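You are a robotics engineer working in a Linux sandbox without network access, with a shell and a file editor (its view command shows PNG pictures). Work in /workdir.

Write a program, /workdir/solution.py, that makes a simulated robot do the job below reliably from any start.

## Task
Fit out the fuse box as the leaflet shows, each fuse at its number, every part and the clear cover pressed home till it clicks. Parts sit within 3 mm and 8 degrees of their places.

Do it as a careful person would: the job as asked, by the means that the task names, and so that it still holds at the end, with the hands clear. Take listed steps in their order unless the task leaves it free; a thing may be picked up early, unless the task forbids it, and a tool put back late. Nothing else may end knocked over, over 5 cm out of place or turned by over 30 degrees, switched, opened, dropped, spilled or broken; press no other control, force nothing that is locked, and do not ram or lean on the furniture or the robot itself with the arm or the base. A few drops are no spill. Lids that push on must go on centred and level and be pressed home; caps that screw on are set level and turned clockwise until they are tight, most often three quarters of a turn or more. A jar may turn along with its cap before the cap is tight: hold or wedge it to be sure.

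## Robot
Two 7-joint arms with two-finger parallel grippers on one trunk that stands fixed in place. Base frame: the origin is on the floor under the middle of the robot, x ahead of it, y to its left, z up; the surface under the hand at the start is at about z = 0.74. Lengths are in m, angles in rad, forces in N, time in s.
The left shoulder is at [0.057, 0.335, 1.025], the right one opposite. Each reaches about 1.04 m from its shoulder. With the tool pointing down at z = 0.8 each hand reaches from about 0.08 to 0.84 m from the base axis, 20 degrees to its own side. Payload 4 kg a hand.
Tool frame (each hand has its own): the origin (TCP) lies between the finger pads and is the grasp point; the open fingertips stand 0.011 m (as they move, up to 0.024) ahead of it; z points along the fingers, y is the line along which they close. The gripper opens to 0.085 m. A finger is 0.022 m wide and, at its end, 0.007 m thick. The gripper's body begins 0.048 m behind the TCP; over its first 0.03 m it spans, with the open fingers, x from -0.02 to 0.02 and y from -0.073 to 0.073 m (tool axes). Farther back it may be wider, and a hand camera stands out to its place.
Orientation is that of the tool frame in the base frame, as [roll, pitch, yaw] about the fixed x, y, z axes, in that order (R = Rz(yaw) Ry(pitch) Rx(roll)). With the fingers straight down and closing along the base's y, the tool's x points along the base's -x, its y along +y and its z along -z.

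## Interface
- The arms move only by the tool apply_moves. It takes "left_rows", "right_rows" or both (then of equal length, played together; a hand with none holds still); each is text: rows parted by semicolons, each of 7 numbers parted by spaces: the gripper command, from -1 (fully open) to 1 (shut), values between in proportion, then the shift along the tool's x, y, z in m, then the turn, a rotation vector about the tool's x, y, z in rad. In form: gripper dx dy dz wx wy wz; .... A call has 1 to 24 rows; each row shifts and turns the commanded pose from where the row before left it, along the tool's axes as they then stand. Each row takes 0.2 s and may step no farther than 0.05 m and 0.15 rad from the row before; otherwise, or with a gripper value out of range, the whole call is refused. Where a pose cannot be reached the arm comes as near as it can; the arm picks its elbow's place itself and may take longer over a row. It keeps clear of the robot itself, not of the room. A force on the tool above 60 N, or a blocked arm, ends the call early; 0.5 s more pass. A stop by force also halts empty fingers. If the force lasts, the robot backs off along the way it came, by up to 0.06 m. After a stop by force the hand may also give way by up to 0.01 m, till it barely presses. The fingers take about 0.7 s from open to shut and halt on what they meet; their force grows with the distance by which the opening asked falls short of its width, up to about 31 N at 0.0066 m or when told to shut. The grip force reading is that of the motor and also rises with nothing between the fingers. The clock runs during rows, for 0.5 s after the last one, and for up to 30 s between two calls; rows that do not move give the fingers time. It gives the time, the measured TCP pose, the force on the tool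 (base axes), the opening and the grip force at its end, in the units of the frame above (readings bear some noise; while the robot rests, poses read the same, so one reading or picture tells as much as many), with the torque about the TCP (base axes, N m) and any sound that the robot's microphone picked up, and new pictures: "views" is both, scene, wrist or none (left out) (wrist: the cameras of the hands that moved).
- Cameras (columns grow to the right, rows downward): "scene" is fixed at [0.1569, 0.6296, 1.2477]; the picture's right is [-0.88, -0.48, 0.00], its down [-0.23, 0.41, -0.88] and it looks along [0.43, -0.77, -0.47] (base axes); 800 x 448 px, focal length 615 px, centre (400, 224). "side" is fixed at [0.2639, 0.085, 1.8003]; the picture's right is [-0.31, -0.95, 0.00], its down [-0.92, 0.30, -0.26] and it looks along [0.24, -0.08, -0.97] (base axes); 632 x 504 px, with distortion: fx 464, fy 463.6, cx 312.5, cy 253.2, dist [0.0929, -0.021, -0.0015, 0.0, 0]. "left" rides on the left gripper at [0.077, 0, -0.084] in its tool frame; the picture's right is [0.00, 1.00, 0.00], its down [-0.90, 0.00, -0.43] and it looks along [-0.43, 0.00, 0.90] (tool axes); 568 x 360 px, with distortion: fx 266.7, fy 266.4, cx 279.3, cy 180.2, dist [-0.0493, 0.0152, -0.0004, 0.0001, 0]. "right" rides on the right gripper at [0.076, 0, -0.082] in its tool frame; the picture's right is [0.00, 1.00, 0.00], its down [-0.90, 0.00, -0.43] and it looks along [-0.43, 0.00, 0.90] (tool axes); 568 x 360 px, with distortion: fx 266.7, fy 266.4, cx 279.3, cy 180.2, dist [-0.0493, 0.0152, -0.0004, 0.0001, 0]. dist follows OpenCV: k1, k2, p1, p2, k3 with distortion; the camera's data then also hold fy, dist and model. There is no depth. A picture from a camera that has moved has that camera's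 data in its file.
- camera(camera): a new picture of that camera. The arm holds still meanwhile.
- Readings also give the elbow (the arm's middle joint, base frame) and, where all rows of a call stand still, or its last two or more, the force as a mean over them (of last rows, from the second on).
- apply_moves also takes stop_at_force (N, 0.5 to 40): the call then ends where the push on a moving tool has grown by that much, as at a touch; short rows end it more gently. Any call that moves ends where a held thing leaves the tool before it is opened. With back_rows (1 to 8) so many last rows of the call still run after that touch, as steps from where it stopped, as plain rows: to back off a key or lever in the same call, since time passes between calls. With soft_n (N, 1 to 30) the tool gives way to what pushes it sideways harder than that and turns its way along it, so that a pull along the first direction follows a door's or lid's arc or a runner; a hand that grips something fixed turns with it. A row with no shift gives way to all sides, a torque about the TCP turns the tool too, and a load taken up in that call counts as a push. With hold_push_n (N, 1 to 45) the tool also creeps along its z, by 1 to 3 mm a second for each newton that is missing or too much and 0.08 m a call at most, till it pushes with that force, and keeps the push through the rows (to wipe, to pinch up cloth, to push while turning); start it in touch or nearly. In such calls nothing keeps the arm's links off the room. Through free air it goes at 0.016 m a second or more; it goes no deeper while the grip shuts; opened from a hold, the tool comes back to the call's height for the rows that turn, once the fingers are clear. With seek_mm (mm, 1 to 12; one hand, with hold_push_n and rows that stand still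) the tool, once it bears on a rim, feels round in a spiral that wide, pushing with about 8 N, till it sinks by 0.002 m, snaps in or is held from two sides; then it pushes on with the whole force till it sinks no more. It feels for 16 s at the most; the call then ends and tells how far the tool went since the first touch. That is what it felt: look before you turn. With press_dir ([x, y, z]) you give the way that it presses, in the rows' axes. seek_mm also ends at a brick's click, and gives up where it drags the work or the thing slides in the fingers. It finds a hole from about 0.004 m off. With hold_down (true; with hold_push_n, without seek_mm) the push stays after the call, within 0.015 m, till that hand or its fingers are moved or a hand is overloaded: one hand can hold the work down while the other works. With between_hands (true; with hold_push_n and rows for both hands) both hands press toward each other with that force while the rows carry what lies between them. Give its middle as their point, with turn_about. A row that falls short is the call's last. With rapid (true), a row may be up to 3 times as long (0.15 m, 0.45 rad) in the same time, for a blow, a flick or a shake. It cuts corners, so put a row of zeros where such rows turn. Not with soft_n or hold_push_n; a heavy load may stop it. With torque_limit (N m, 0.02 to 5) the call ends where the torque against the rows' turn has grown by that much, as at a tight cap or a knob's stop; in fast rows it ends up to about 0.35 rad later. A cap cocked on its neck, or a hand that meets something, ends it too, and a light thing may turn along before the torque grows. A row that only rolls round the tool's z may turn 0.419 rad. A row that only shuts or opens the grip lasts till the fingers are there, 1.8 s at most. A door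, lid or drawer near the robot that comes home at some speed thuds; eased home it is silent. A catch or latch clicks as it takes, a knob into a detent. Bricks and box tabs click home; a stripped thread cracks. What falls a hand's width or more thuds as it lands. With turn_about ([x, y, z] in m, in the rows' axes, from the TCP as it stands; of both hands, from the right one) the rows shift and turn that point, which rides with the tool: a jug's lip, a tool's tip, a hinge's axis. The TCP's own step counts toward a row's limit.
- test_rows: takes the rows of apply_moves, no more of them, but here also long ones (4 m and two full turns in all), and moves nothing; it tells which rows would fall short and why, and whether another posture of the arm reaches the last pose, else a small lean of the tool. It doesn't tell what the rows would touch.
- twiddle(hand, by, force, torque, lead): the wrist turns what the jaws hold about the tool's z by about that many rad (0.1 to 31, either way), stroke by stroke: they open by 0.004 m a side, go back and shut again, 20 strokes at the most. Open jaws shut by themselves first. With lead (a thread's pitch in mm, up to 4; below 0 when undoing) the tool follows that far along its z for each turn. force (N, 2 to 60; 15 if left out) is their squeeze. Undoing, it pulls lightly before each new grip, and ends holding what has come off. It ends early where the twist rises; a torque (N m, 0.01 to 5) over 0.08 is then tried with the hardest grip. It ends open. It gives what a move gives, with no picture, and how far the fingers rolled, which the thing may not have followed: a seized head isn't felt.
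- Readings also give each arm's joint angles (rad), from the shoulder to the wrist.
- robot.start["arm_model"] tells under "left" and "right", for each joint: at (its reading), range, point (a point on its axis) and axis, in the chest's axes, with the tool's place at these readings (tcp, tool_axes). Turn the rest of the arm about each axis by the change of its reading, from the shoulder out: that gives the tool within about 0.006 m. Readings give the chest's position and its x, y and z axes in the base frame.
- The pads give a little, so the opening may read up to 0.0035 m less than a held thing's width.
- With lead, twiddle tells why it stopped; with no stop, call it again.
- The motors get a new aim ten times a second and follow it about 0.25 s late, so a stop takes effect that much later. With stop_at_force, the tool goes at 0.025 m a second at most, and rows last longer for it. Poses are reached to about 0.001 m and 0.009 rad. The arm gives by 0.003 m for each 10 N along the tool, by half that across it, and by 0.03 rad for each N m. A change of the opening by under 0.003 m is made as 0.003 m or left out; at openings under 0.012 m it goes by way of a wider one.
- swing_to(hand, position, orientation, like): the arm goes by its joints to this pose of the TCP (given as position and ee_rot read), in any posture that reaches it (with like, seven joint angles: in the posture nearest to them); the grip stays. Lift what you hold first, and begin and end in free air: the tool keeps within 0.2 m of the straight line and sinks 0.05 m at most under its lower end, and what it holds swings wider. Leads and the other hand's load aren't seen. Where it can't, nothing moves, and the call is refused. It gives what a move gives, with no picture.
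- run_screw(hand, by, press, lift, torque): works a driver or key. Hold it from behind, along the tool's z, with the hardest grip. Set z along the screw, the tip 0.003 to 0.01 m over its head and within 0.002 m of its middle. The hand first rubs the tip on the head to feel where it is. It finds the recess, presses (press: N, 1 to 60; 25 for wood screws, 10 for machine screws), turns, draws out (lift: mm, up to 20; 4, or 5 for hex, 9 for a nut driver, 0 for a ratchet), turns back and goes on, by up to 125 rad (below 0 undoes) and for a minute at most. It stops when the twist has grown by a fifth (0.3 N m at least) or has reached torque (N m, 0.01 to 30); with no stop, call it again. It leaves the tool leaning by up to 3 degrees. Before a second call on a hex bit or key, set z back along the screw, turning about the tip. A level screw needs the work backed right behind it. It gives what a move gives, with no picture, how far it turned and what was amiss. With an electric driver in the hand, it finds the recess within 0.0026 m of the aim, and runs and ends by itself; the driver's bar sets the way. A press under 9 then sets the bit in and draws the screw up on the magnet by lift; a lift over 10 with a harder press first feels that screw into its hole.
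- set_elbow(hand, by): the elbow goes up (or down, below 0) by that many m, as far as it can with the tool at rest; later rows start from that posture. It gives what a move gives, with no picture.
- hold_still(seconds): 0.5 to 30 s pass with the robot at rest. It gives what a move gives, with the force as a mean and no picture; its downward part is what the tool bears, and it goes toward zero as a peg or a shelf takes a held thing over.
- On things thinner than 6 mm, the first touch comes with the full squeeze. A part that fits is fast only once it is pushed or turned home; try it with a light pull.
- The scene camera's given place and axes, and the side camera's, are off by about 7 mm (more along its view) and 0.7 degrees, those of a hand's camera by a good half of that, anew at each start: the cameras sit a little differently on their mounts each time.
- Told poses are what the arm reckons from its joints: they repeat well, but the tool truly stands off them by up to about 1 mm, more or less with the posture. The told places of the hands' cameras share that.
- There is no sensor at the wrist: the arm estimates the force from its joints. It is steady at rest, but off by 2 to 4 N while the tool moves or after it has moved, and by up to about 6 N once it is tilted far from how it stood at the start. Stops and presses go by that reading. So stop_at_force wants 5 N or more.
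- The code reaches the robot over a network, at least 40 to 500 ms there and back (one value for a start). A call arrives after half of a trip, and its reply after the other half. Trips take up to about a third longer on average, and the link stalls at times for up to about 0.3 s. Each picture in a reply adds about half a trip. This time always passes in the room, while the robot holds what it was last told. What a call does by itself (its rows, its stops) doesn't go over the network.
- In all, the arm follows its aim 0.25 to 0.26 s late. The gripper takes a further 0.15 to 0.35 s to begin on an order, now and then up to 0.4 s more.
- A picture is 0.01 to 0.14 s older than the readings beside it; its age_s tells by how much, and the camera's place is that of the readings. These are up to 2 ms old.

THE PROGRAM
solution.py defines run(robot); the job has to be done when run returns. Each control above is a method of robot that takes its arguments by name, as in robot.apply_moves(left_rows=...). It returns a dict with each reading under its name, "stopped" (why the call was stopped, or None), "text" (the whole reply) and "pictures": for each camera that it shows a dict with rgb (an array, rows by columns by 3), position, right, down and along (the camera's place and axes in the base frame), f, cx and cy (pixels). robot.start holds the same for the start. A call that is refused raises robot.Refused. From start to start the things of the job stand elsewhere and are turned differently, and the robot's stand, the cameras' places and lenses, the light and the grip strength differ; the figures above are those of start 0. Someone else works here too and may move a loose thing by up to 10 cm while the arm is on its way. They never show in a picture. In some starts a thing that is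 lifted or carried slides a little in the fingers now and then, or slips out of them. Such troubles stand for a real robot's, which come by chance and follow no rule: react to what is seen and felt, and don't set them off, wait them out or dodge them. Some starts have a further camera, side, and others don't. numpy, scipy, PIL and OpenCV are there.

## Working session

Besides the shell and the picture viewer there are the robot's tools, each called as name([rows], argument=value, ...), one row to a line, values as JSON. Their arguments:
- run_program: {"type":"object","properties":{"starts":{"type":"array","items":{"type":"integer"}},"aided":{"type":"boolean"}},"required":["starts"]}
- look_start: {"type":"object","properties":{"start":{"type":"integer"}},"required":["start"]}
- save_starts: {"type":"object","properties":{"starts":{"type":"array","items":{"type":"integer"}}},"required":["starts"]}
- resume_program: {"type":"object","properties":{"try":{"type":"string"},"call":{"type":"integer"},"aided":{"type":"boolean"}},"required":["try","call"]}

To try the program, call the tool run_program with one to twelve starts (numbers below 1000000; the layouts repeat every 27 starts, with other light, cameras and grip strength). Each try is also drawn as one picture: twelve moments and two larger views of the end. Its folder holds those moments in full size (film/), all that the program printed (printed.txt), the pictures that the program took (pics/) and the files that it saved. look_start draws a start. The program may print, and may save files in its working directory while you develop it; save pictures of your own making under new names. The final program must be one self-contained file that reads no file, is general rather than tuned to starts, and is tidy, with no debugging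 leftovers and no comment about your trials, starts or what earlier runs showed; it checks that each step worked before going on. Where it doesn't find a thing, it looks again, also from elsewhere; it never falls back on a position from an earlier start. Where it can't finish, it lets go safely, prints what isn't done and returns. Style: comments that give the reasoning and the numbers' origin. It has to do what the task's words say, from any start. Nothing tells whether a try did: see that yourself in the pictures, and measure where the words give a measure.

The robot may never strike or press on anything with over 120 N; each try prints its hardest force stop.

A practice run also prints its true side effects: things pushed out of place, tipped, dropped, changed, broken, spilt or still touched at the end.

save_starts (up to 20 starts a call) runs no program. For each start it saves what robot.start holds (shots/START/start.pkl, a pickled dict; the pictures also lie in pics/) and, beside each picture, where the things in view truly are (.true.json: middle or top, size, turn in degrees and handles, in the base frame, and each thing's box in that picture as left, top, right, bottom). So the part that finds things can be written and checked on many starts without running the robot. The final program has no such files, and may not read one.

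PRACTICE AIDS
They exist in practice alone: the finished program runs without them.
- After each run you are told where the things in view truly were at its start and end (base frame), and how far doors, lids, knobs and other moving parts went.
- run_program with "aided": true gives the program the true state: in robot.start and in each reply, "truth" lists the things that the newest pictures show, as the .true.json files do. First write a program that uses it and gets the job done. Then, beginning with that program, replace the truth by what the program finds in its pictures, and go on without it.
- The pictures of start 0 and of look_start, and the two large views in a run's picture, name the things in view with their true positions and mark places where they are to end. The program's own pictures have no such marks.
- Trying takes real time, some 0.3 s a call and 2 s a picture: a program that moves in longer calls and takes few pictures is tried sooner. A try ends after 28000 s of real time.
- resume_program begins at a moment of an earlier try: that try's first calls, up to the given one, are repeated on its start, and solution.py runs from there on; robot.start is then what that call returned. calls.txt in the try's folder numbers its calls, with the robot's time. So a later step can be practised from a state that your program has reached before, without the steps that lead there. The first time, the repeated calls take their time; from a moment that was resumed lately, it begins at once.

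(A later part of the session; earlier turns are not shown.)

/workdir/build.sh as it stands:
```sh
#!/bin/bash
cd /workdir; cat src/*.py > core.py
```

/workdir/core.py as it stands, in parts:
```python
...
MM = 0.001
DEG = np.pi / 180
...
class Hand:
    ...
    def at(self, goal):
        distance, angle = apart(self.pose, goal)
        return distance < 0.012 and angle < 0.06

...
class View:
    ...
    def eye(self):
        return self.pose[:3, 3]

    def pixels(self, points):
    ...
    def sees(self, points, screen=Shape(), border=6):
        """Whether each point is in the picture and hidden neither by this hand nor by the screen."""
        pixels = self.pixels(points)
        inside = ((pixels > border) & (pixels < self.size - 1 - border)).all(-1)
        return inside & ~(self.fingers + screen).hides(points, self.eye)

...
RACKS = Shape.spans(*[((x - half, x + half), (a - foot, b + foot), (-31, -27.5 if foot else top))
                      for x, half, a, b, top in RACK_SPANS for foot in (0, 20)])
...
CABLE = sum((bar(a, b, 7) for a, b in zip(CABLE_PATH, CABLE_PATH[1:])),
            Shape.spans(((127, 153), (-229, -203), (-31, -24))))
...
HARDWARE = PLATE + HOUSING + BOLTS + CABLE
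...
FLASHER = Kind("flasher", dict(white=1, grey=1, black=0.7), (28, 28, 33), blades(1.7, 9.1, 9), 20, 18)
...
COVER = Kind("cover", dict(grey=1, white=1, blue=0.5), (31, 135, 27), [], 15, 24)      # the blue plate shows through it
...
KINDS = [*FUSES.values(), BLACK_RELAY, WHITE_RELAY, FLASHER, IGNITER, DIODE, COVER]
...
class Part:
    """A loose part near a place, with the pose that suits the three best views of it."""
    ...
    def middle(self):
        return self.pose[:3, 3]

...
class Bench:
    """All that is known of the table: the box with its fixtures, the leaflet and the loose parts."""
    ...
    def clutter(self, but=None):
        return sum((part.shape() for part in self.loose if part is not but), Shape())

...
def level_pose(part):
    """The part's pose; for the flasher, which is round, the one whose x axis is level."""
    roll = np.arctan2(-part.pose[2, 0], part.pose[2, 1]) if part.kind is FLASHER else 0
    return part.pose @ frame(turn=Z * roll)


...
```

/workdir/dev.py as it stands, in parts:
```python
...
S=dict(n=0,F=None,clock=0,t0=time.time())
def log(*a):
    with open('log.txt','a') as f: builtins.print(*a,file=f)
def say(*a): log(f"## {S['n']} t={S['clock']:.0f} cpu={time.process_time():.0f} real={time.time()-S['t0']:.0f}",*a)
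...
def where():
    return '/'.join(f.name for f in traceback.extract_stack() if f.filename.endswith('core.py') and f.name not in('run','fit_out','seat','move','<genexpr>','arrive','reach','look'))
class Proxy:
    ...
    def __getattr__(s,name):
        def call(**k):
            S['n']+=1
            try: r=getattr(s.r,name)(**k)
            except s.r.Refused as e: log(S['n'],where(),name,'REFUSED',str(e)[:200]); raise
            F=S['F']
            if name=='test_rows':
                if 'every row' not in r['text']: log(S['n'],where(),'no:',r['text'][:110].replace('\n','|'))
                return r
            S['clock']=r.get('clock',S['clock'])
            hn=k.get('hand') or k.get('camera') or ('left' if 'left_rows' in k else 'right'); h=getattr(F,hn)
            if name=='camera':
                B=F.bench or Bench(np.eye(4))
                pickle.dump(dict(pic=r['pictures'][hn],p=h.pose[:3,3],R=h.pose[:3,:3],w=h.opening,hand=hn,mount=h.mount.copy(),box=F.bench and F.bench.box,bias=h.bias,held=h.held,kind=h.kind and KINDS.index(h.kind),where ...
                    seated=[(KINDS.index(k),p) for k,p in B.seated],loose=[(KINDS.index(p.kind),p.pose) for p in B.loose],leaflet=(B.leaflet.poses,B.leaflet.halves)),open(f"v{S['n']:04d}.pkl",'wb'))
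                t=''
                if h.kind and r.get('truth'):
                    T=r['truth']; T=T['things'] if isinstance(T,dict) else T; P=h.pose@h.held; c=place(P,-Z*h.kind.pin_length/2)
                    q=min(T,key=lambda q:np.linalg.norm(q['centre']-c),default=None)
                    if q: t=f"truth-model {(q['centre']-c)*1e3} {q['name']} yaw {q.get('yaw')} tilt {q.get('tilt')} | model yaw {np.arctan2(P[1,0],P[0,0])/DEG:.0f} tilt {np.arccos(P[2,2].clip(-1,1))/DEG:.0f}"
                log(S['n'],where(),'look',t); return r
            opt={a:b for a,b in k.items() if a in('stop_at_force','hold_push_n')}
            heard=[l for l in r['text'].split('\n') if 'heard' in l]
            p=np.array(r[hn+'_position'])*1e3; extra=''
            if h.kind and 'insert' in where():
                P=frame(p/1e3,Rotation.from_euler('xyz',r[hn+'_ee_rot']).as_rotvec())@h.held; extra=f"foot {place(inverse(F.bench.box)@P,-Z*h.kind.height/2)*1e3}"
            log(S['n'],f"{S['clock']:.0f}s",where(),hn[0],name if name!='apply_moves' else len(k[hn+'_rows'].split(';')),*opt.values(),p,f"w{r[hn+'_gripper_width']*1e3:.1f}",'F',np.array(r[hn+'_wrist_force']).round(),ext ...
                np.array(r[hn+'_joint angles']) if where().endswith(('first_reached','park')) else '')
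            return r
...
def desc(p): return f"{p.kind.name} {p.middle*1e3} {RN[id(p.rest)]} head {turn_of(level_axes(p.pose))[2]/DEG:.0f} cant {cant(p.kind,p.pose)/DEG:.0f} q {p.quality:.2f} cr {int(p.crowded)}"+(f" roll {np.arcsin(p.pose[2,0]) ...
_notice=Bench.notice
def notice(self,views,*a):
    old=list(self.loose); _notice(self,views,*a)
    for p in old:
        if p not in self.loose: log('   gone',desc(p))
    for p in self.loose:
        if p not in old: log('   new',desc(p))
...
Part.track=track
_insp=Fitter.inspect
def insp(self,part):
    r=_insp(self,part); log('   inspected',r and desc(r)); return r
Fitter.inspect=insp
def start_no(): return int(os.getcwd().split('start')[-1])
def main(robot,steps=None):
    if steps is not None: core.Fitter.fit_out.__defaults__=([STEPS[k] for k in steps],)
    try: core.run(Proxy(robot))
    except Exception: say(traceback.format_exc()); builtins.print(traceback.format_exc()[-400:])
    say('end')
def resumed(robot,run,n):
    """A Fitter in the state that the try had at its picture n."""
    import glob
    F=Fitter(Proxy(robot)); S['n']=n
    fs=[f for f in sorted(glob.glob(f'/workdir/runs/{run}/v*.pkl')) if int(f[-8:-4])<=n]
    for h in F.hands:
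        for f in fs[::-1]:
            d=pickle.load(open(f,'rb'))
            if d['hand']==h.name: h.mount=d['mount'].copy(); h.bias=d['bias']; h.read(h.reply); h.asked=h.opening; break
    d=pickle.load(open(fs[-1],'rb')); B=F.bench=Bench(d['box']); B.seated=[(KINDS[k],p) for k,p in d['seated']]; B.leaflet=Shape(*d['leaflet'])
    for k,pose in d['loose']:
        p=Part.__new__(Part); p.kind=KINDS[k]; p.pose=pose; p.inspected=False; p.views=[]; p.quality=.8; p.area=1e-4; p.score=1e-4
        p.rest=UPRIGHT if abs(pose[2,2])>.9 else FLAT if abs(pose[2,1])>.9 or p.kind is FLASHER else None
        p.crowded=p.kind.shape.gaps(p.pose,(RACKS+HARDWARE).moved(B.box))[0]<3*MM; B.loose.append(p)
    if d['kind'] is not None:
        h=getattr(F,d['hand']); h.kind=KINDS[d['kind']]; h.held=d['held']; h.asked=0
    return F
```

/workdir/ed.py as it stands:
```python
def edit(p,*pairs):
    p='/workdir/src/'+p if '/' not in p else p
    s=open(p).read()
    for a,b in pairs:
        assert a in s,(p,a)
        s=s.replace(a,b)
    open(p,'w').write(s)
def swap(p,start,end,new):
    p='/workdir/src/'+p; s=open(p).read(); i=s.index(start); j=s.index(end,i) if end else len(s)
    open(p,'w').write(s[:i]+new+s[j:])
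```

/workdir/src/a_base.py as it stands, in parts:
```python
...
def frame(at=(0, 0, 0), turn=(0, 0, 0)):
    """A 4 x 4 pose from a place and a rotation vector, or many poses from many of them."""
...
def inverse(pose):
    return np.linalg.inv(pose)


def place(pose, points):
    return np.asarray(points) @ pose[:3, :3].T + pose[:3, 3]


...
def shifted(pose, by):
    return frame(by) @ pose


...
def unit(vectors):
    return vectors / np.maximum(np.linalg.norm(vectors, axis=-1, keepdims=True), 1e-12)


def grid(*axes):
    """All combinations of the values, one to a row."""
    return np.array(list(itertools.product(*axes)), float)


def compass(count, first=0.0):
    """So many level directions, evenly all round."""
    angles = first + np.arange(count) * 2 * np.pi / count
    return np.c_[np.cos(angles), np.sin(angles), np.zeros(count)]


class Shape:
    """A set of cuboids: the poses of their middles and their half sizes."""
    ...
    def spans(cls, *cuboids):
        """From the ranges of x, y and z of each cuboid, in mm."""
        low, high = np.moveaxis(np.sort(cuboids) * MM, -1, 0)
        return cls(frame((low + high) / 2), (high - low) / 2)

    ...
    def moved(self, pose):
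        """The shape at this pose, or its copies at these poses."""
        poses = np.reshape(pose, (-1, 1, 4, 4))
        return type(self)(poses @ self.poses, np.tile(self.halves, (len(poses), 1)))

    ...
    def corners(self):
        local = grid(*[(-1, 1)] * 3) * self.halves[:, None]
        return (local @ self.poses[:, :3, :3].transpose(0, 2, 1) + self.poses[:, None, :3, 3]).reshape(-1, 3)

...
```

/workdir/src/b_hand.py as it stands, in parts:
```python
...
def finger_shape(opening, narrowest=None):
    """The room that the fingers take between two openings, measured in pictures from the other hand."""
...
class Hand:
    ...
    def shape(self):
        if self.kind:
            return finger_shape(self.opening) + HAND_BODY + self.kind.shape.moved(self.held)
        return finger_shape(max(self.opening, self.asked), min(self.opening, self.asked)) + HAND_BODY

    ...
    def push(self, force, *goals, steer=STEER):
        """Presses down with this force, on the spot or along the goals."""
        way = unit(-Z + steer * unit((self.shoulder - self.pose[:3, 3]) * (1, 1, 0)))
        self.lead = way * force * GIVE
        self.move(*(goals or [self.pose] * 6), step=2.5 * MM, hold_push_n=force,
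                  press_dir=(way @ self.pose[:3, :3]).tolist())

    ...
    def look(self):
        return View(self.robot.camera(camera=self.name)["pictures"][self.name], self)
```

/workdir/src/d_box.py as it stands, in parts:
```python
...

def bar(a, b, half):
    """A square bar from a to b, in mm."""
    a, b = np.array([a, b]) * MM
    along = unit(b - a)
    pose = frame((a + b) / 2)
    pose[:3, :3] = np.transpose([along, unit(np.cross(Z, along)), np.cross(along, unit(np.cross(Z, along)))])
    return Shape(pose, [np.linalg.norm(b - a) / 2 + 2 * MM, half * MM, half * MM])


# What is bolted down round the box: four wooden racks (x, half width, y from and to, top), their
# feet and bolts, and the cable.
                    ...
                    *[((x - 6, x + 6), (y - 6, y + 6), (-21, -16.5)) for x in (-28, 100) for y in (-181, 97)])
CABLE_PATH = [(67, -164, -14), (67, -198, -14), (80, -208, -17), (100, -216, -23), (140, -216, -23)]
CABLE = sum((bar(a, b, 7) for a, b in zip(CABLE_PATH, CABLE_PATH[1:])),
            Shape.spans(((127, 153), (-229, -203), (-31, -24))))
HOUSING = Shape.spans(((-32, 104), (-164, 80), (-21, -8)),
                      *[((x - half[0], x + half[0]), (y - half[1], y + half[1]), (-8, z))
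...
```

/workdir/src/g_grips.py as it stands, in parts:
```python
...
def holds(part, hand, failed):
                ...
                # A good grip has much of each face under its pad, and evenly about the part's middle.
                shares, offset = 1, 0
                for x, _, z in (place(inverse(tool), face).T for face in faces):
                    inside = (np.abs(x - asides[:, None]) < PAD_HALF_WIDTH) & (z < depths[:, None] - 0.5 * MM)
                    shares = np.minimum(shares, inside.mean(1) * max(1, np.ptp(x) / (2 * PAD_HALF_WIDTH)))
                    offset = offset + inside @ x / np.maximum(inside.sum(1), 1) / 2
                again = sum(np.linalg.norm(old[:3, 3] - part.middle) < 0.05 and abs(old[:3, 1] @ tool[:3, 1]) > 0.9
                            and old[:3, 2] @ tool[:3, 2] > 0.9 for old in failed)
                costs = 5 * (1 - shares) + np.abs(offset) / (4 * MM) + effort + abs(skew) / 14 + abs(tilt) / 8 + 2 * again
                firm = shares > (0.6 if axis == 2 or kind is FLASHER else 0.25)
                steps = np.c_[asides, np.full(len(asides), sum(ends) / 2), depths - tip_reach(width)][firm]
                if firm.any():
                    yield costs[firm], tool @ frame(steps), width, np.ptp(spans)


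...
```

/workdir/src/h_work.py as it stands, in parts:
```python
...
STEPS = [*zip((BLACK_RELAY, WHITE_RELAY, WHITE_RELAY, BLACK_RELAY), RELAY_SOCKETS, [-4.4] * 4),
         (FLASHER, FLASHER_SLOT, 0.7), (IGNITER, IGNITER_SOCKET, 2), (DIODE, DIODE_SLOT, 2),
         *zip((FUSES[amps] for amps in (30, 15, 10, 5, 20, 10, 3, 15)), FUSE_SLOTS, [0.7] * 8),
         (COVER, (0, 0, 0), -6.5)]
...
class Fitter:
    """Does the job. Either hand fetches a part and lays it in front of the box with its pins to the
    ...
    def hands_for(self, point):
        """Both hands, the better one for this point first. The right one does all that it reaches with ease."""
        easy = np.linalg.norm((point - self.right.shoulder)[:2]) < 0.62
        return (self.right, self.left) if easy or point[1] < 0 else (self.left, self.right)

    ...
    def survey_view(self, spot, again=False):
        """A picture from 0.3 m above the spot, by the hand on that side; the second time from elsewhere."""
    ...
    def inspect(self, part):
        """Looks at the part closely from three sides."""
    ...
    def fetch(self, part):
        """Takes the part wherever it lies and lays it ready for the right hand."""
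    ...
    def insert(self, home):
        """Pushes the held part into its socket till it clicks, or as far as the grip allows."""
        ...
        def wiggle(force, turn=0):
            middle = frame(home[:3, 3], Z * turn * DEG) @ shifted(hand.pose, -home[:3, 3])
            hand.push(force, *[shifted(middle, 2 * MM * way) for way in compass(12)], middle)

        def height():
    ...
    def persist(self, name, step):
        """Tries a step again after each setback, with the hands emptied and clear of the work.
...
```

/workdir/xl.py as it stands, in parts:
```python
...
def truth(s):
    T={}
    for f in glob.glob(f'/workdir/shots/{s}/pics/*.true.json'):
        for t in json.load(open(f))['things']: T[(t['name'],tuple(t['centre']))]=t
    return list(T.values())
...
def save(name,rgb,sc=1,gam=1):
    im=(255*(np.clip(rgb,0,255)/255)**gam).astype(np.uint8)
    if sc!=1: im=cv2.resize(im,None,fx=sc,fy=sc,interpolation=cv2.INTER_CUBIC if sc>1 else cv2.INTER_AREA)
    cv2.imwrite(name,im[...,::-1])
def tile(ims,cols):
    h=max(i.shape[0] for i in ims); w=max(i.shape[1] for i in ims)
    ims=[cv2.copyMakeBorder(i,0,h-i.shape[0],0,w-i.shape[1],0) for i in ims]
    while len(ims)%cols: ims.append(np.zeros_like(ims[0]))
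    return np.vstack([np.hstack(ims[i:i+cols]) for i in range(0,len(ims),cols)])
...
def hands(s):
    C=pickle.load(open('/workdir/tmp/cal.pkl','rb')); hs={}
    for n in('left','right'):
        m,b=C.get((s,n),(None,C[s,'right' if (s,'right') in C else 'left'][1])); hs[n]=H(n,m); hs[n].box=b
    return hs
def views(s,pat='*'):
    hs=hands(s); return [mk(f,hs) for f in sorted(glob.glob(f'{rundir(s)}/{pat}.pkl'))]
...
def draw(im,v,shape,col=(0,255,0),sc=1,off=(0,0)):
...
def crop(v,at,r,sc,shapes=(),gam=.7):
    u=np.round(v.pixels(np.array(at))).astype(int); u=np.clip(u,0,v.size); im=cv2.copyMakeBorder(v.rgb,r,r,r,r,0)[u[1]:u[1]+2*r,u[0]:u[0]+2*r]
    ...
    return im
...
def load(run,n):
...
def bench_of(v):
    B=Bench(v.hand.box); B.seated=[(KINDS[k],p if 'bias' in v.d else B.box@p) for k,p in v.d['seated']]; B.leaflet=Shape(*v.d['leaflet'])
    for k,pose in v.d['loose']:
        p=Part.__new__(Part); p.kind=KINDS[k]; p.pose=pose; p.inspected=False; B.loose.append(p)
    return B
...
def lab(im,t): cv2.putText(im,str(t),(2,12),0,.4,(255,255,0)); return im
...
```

```bash
cd /workdir && python - <<'E'
from ed import *
edit('h_work.py',("""            hand.push(force, *[shifted(middle, 2 * MM * way) for way in compass(12)], middle)
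""","""            swing = np.minimum(2 * MM, kind.size / 6)      # a thin part would twist in the fingers
            hand.push(force, *[shifted(middle, swing * way) for way in compass(12)], middle)
"""))
edit('./xl.py',("B=Bench(v.hand.box);","B=Bench(v.hand.box,[k for k,_,_ in STEPS]);"),("p.inspected=False; B.loose","p.inspected=False; p.area=p.score=1e-4; p.quality=.8; p.rest=None; B.loose"))
edit('./dev.py',("B=F.bench or Bench(np.eye(4))","B=F.bench or Bench(np.eye(4),[])"),("B=F.bench=Bench(d['box']);","B=F.bench=Bench(d['box'],[k for k,_,_ in STEPS]);"),
("B.leaflet=Shape(*d['leaflet'])\n","B.leaflet=Shape(*d['leaflet'])\n    for k,_ in B.seated: B.unseated.remove(k)\n"),
("def notice(self,views,*a):\n    old=list(self.loose); _notice(self,views,*a)","def notice(self,views,*a,**k):\n    old=list(self.loose); _notice(self,views,*a,**k)"),
("""_insp=Fitter.inspect
def insp(self,part):
    r=_insp(self,part); log('   inspected',r and desc(r)); return r
Fitter.inspect=insp
""","""_settle=Bench.settle
def settle(self,part,views):
    r=_settle(self,part,views); log('   inspected',part.kind.name,'->',r and desc(r)); return r
Bench.settle=settle
_fg=core.fetching_grips
def gdesc(part,T,o):
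    l=inverse(level_pose(part))@T; a=np.abs(l[:3,1]).argmax()
    return f"axis {a} off {np.arccos(min(1,abs(l[a,1])))/DEG:.0f} lean {np.arccos(-T[2,2])/DEG:.0f} tilt {np.arcsin(T[2,1])/DEG:.0f} open {o*1e3:.0f} tiplow {finger_shape(o).moved(T).corners()[:,2].min()*1e3:.1f} aside {place(inverse(T),part.middle)[0]*1e3:.0f}"
def fg(part,hand,*a):
    t=time.process_time(); G=_fg(part,hand,*a); S['G']=G; log('   grips',hand.name,len(G),G and f'{G[0][0]:.1f} '+gdesc(part,*G[0][1:]),f'{time.process_time()-t:.1f}s'); return G
core.fetching_grips=fg
_appr=Fitter.approach
def appr(self,hand,part,grips):
    T=_appr(self,hand,part,grips)
    if T is not None: log('   chosen',gdesc(part,T,hand.asked),'at',(T[:3,3]+hand.bias)*1e3)
    return T
Fitter.approach=appr
_fr=Fitter.first_reached
def fr(self,hand,options):
    r=_fr(self,hand,options)
    if r is not None and hand.kind and len(options[0])==3: hand.look()
    return r
Fitter.first_reached=fr
_seat=Bench.seat
def seat(self,kind,pose): _seat(self,kind,pose); say(kind.name,'is home')
Bench.seat=seat
def fetch_only(self,steps=None):
    B=self.bench; odd=[p for p in B.loose if not p.lies_free and p.quality>.65 and p.middle[0]>.45 and p.kind is not COVER]; missing=[]
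    for p in odd:
        kind=p.kind; at=p.middle.copy()
        def step():
            self.last_seen[kind]=at
            cands=[q for q in B.loose if q.kind is kind and np.linalg.norm(q.middle-at)<.09]
            if not cands: B.notice(self.survey_view(at[:2]),wanted=kind); cands=[q for q in B.loose if q.kind is kind and np.linalg.norm(q.middle-at)<.09]
            if not cands: return False
            q=min(cands,key=lambda q:np.linalg.norm(q.middle-at))
            if q.needs_a_look:
                self.inspect(q); cands=[r for r in B.loose if r.kind is kind and r.inspected and np.linalg.norm(r.middle-q.middle)<.03]
                if not cands: return False
                q=cands[0]
            d=desc(q); self.fetch(q); say('fetched',d); return True
        if not self.persist(kind.name,step): missing.append(kind.name)
    return missing
"""),
("            S['clock']=r.get('clock',S['clock'])\n","            S['clock']=r.get('clock',S['clock'])\n            if S['clock']>S.get('cap',2600): raise RuntimeError('time cap')\n"),
("if h.kind and 'insert' in where():","if h.kind and ('insert' in where()):"))
E
./build.sh && cat > tmp/g1.py <<'E'
import sys; sys.path.insert(0,'/workdir')
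from xl import *
import dev
class Rb: start=pickle.load(open('/workdir/shots/0/start.pkl','rb'))
for s in map(int,sys.argv[1:]):
    F=Fitter(Rb); hs=hands(s); B=F.bench=Bench(hs['right'].box,[])
    f=f'/workdir/tmp/parts{s}.pkl'
    if not os.path.exists(f): continue
    P,a,b=pickle.load(open(f,'rb')); B.leaflet=Shape(a,b)
    for k,pose,r in P:
        p=Part.__new__(Part); p.kind=KINDS[k]; p.pose=pose; p.r=r; B.loose.append(p)
    t0=time.time(); cs=[]
    for p in B.loose:
        h=F.hands_for(p.middle)[0]; box=hs[h.name].box
        G=dev._fg(p,h,B.clutter(p)+(HARDWARE+RACKS).moved(box)+B.leaflet,[])
        if not G: print(s,'  NONE',p.kind.name,p.r,p.middle); continue
        c,T,o=G[0]
        if c>3.2: print(s,'  ',p.kind.name,p.r,p.middle*1e3,f'cost {c:.1f} n {len(G)}',dev.gdesc(p,T,o))
        else: cs.append(round(c,1))
    print(s,f'{time.time()-t0:.0f}s',*cs)
E
ls tmp/parts*; (python tmp/g1.py 1 6 9 14 23 > tmp/o1.txt 2>&1 &) ; python tmp/g1.py 2 7 11 15 20 26; sleep 5; cat tmp/o1.txt
```

```text
tmp/parts1.pkl
tmp/parts11.pkl
tmp/parts14.pkl
tmp/parts15.pkl
tmp/parts2.pkl
tmp/parts20.pkl
tmp/parts23.pkl
tmp/parts26.pkl
tmp/parts6.pkl
tmp/parts7.pkl
tmp/parts9.pkl
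2    green 30 A fuse free [678.6 298.6 761.2] cost 4.4 n 16 axis 0 off 0 lean 20 tilt -1 open 32 tiplow 756.2 aside 8
2    purple 3 A fuse free [678.4 257.2 761.4] cost 4.5 n 16 axis 0 off 0 lean 20 tilt 3 open 32 tiplow 756.2 aside 8
2    black relay flat [742.7  26.  747.3] cost 3.6 n 16 axis 2 off 0 lean 20 tilt -0 open 45 tiplow 741.5 aside 0
2    white relay flat [ 805.5 -249.6  746.5] cost 3.6 n 16 axis 2 off 0 lean 20 tilt -0 open 45 tiplow 740.7 aside -0
2    diode flat [ 763.1 -197.7  744.3] cost 6.8 n 4 axis 2 off 18 lean 20 tilt -0 open 34 tiplow 740.0 aside -4
2 2s 1.1 1.7 1.1 1.1 1.1 3.0 1.0 1.0 1.8 1.0 2.1
7    blue 15 A fuse flat [311.6 275.9 742.3] cost 5.5 n 10 axis 0 off 0 lean 40 tilt 0 open 32 tiplow 740.4 aside 8
7    yellow 20 A fuse up [409.5 287.5 752.9] cost 3.8 n 16 axis 0 off 0 lean 40 tilt 0 open 32 tiplow 747.1 aside 8
7    red 10 A fuse edge [432.2 243.  749.3] cost 4.3 n 16 axis 2 off 0 lean 40 tilt 0 open 32 tiplow 740.4 aside 4
7    purple 3 A fuse free [625.8 310.9 768.8] cost 4.3 n 16 axis 0 off 0 lean 41 tilt -10 open 32 tiplow 761.0 aside -8
7    blue 15 A fuse up [594.1 385.2 752.9] cost 4.3 n 16 axis 0 off 0 lean 40 tilt 0 open 32 tiplow 747.2 aside 4
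7 2s 1.1 1.1 1.1 1.0 1.0 1.0 1.0 2.7 1.2 2.5 2.1
11    blue 15 A fuse free [527.5 310.5 762.8] cost 4.5 n 16 axis 0 off 0 lean 20 tilt 1 open 32 tiplow 758.1 aside 8
11    yellow 20 A fuse free [534.9 223.4 746.3] cost 5.2 n 14 axis 2 off 18 lean 5 tilt 5 open 33 tiplow 742.6 aside 4
11    purple 3 A fuse up [627.6 310.5 761.7] cost 4.7 n 16 axis 0 off 0 lean 40 tilt 0 open 32 tiplow 758.6 aside 8
11    blue 15 A fuse flat [657.2 399.4 743.8] cost 4.5 n 2 axis 2 off 18 lean 0 tilt -0 open 36 tiplow 742.6 aside -4
11 2s 1.1 1.1 1.1 2.1 1.0 1.0 2.2 1.0 1.9 1.2 1.0 2.1
15    green 30 A fuse free [666.9 324.6 749.4] cost 5.4 n 10 axis 0 off 12 lean 11 tilt 11 open 33 tiplow 744.6 aside -4
15    yellow 20 A fuse flat [549.7 141.3 743.4] cost 3.6 n 16 axis 0 off 0 lean 0 tilt 0 open 29 tiplow 741.4 aside 8
15    purple 3 A fuse flat [637.6 207.9 743.3] cost 3.7 n 16 axis 2 off 0 lean 0 tilt -0 open 26 tiplow 741.1 aside 0
15    diode up [ 596.9 -258.8  755.4] cost 3.9 n 16 axis 0 off 0 lean 40 tilt 0 open 30 tiplow 747.7 aside 4
15 2s 1.1 1.1 1.1 1.1 1.1 1.0 1.0 1.0 1.0 1.8 1.0 2.1
20    green 30 A fuse up [678.6 300.4 761.6] cost 4.7 n 16 axis 0 off 0 lean 40 tilt 0 open 32 tiplow 758.5 aside 8
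20    black relay flat [ 754.1 -112.5  747.4] cost 3.6 n 16 axis 2 off 0 lean 20 tilt 0 open 45 tiplow 741.6 aside 0
20 2s 1.1 1.1 1.1 1.1 1.1 1.1 1.1 1.0 2.2 1.0 3.1 0.6 1.0 2.1
26    green 30 A fuse up [628.3 399.6 761.1] cost 4.7 n 16 axis 0 off 0 lean 40 tilt 0 open 32 tiplow 758.0 aside 8
26    orange 5 A fuse flat [336.2 335.3 743.2] cost 4.3 n 12 axis 0 off 0 lean 20 tilt 0 open 32 tiplow 741.4 aside -8
26    blue 15 A fuse free [602.  472.5 746.2] cost 6.7 n 8 axis 2 off 18 lean 1 tilt 1 open 30 tiplow 744.3 aside -0
26    cover up [809.2 336.1 754. ] cost 3.7 n 16 axis 0 off 0 lean 20 tilt 0 open 43 tiplow 747.1 aside -8
26 2s 1.1 1.1 1.1 1.1 1.1 2.6 1.0 2.7 1.0 1.8 1.9 1.5
1    purple 3 A fuse up [628.4 208.9 760.8] cost 5.3 n 16 axis 0 off 0 lean 40 tilt -0 open 29 tiplow 757.5 aside 8
1    black relay edge [ 841.7 -347.6  750.3] cost 4.5 n 12 axis 2 off 0 lean 40 tilt 0 open 45 tiplow 740.8 aside 4
1 2s 1.1 1.1 1.1 1.1 1.1 1.1 1.1 1.0 1.0 2.6 2.1 0.6 1.0 2.1
6    red 10 A fuse free [539.6 297.3 762.7] cost 4.5 n 16 axis 0 off 0 lean 40 tilt -6 open 32 tiplow 756.7 aside -8
6    white relay flat [ 675.8 -196.3  747.6] cost 8.5 n 2 axis 0 off 12 lean 12 tilt -12 open 29 tiplow 742.5 aside -4
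6 2s 1.7 1.1 1.1 1.1 1.1 1.1 1.1 1.0 1.0 1.0 2.9 3.1 1.0 2.1
9    green 30 A fuse up [628.  299.2 761.2] cost 4.7 n 16 axis 0 off 0 lean 40 tilt -0 open 32 tiplow 758.1 aside 8
9   NONE black relay free [ 0.7 -0.2  0.8]
9 2s 1.1 1.1 1.1 1.1 1.1 1.1 2.7 1.0 1.0 1.0 1.8 0.6 2.4 2.1
14    green 30 A fuse free [678.2 299.8 760.2] cost 4.8 n 16 axis 0 off 0 lean 20 tilt -0 open 32 tiplow 757.0 aside 8
14    red 10 A fuse free [578.4 300.  761.8] cost 4.3 n 16 axis 0 off 0 lean 20 tilt 1 open 32 tiplow 756.8 aside 8
14    diode flat [755.8  -4.6 745. ] cost 4.6 n 16 axis 0 off 18 lean 20 tilt 0 open 35 tiplow 741.0 aside -4
14    cover up [778.1 232.7 753.5] cost 3.7 n 16 axis 0 off 0 lean 20 tilt 0 open 43 tiplow 746.6 aside -8
14 2s 1.1 2.4 1.1 1.1 1.1 1.1 1.0 1.0 1.0 2.8 2.7 1.0
23    yellow 20 A fuse free [543.4 186.8 762.8] cost 4.5 n 16 axis 0 off 0 lean 20 tilt 4 open 32 tiplow 757.3 aside 8
23    diode free [ 668.7 -215.3  749.6] cost 12.0 n 4 axis 0 off 29 lean 40 tilt -4 open 30 tiplow 745.0 aside 8
23 2s 1.1 1.1 1.1 1.1 1.1 1.1 1.1 1.0 1.0 2.2 1.0 1.8 1.0 2.1
```

```bash
cd /workdir && cat > tmp/g2.py <<'E'
import sys; sys.path.insert(0,'/workdir')
from xl import *
ims=[]
for s,at in ((9,(670,-156,752)),(6,(676,-196,747)),(23,(668,-218,752)),(6,(539,298,759))):
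    at=np.array(at)/1e3; T=truth(s); i=int(np.argmin([np.linalg.norm(t['centre']-at) for t in T]))
    P,a,b=pickle.load(open(f'/workdir/tmp/parts{s}.pkl','rb')); k,pose,r=min(P,key=lambda p:np.linalg.norm(p[1][:3,3]-at))
    vs=views(s,f'p{i:02d}_*'); box=vs[0].hand.box
    print(s,T[i]['centre'],T[i]['yaw'],T[i]['tilt'],'in box',place(inverse(box),pose[:3,3])*1e3,pose[:3,2])
    for v in vs[:2]: ims.append(lab(crop(v,at,60,2.5,[KINDS[k].shape.moved(pose)]),s))
save('tmp/a.png',tile(ims,4))
E
python tmp/g2.py
```

```text
9 [0.67, -0.156, 0.752] -5.0 109 in box [ 126.41 -187.99  -19.53] [ 0.96 -0.09 -0.28]
6 [0.675, -0.2, 0.747] -103.0 90 in box [ 129.57 -177.6   -23.5 ] [0.22 0.98 0.  ]
23 [0.668, -0.218, 0.752] 64.0 130 in box [ 122.29 -196.82  -21.34] [ 0.37  0.69 -0.62]
6 [0.539, 0.298, 0.759] -23.0 1 in box [ -7.66 315.4   -9.25] [-0.02  0.13  0.99]
```

View /workdir/tmp/a.png

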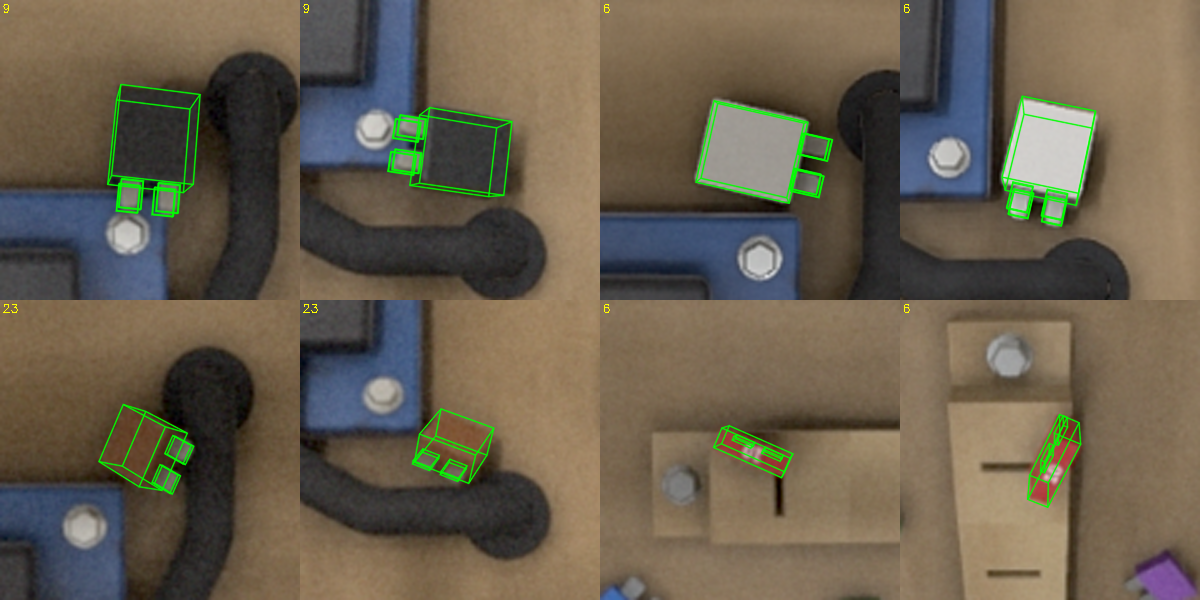

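```bash
cd /workdir && cat > tmp/g3.py <<'E'
import sys; sys.path.insert(0,'/workdir')
from xl import *
C=[]
for s in (6,9,23,20,11):
    for v in views(s,'p*'):
        box=v.hand.box; at=place(box,np.array([140,-216,-28])*MM); r=v.eye-at
        if v.sees(at+grid([-.02,.02],[-.02,.02],[0])).all() and np.linalg.norm(r)<.23: C.append((unit(r)[2],s,v,at,box))
C.sort(key=lambda c:c[0]); ims=[]
for c,s,v,at,box in C[:5]+C[-1:]:
    print(s,v.file[-10:],c,unit(v.eye-at))
    im=crop(v,at,45,4,[],gam=.45); u=np.round(v.pixels(at)).astype(int)-45
    for z,col in ((-31,(0,255,0)),(-27,(255,0,255))):
        p=(v.pixels(place(box,(compass(40)*13+[140,-216,z])*MM))-u+.5)*4-.5
        for q in p: cv2.circle(im,tuple(int(x) for x in q),1,col,-1)
    draw(im,v,Shape(CABLE.poses[1:],CABLE.halves[1:]).moved(box),(0,255,255),4,u)
    ims.append(im)
save('tmp/a.png',tile(ims,3))
E
python tmp/g3.py
```

```text
20 /p12_1.pkl 0.9029035023556679 [-0.15 -0.4   0.9 ]
11 /p12_0.pkl 0.9395351456268958 [-0.31 -0.14  0.94]
23 /p10_0.pkl 0.9428911082252532 [0.26 0.21 0.94]
11 /p11_1.pkl 0.9464634538893085 [ 0.2  -0.25  0.95]
11 /p10_0.pkl 0.9514603935004498 [0.06 0.3  0.95]
11 /p10_1.pkl 0.9994001154743593 [0.02 0.03 1.  ]
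```

View /workdir/tmp/a.png

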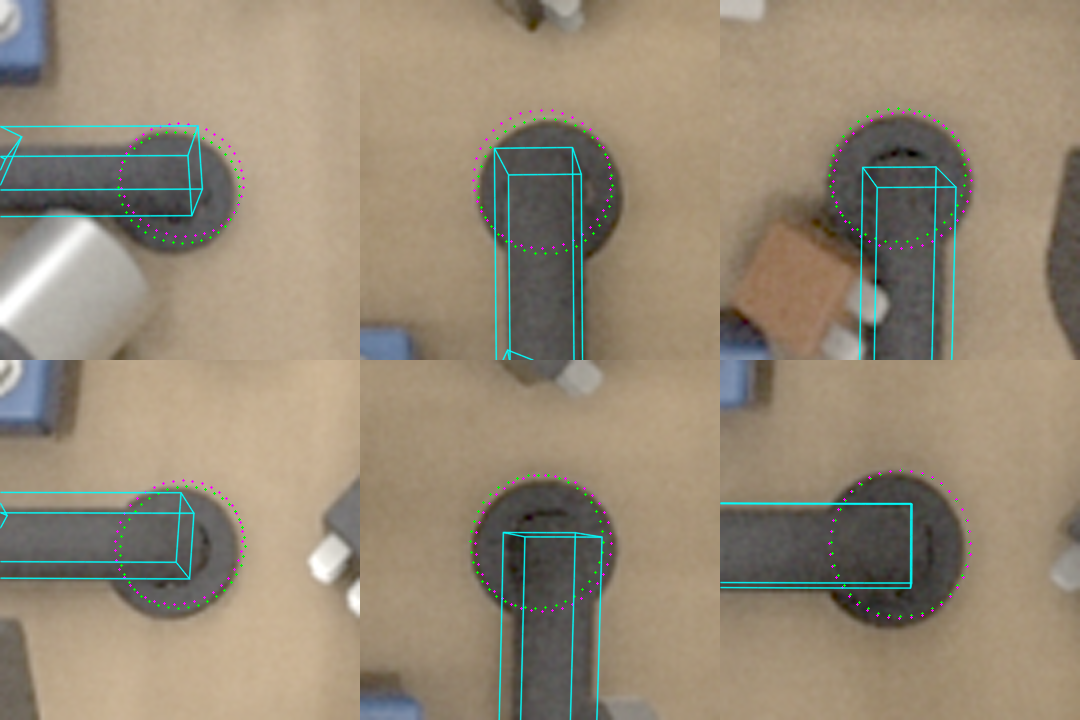

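```bash
cd /workdir && python - <<'E'
from ed import *
swap('d_box.py',"def bar(a","# What is bolted",'''def rod(a, b, radius):
    """A round rod from a to b, in mm, as two crossed bars."""
    a, b = np.array([a, b]) * MM
    along = unit(b - a)
    across, pose = unit(np.cross(Z, along)), frame((a + b) / 2)
    pose[:3, :3] = np.transpose([along, across, np.cross(along, across)])
    half = np.linalg.norm(b - a) / 2 + 3 * MM
    return Shape([pose] * 2, [(half, radius * MM, radius * MM / 2), (half, radius * MM / 2, radius * MM)])


''')
swap('d_box.py',"CABLE_PATH =","HOUSING =",'''CABLE_PATH = [(67, -164, -14), (67, -198, -14), (80, -209, -17), (100, -217, -23), (139, -217, -24)]
GROMMET = Shape.spans(((-13.5, 13.5), (-5.6, 5.6), (0, 4))).moved(
    frame(np.array([139, -217, -31]) * MM, np.outer((0, 45, 90, 135), Z * DEG)))      # a disc, as an octagon
CABLE = sum((rod(a, b, 6.5) for a, b in zip(CABLE_PATH, CABLE_PATH[1:])), GROMMET)
''')
edit('g_grips.py',("""                costs = 5 * (1 - shares) + np.abs(offset) / (4 * MM) + effort + abs(skew) / 14 + abs(tilt) / 8 + 2 * again
                firm = shares > (0.6 if axis == 2 or kind is FLASHER else 0.25)
""","""                costs = (np.interp(shares, (0.1, 0.35, 1), (9, 3.3, 0)) + np.abs(offset) / (4 * MM)
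                         + effort + abs(skew) / 14 + abs(tilt) / 8 + 2 * again)
                firm = shares > (0.6 if kind is FLASHER else 0.45 if axis == 2 else 0.12)
"""))
E
./build.sh; python tmp/g1.py 6 9 23
cat > solution.py <<'E'
import sys; sys.path.insert(0,'/workdir')
import dev
def run(robot):
    dev.core.Fitter.fit_out=dev.fetch_only; dev.S['cap']=750
    dev.main(robot)
E
```

```text
6    red 10 A fuse free [539.6 297.3 762.7] cost 4.5 n 16 axis 0 off 0 lean 40 tilt -6 open 32 tiplow 756.7 aside -8
6    white relay flat [ 675.8 -196.3  747.6] cost 6.6 n 16 axis 2 off 12 lean 12 tilt 12 open 41 tiplow 741.6 aside 0
6 3s 1.7 1.1 1.1 1.1 1.1 1.1 1.1 1.0 1.0 1.0 3.0 3.2 1.0 2.1
9    green 30 A fuse up [628.  299.2 761.2] cost 4.8 n 16 axis 0 off 0 lean 40 tilt -0 open 32 tiplow 758.1 aside 8
9    black relay free [ 672.8 -156.8  750.8] cost 9.7 n 16 axis 0 off 12 lean 5 tilt -5 open 30 tiplow 749.6 aside 0
9 2s 1.1 1.1 1.1 1.1 1.1 1.1 2.7 1.0 1.0 1.0 1.8 0.6 2.4 2.1
23    yellow 20 A fuse free [543.4 186.8 762.8] cost 4.5 n 16 axis 0 off 0 lean 20 tilt 4 open 32 tiplow 757.3 aside 8
23    diode free [ 668.7 -215.3  749.6] cost 9.8 n 16 axis 0 off 18 lean 40 tilt 5 open 27 tiplow 744.9 aside 11
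23 3s 1.1 1.1 1.1 1.1 1.1 1.1 1.1 1.0 1.0 2.2 1.0 1.8 1.0 2.1
```

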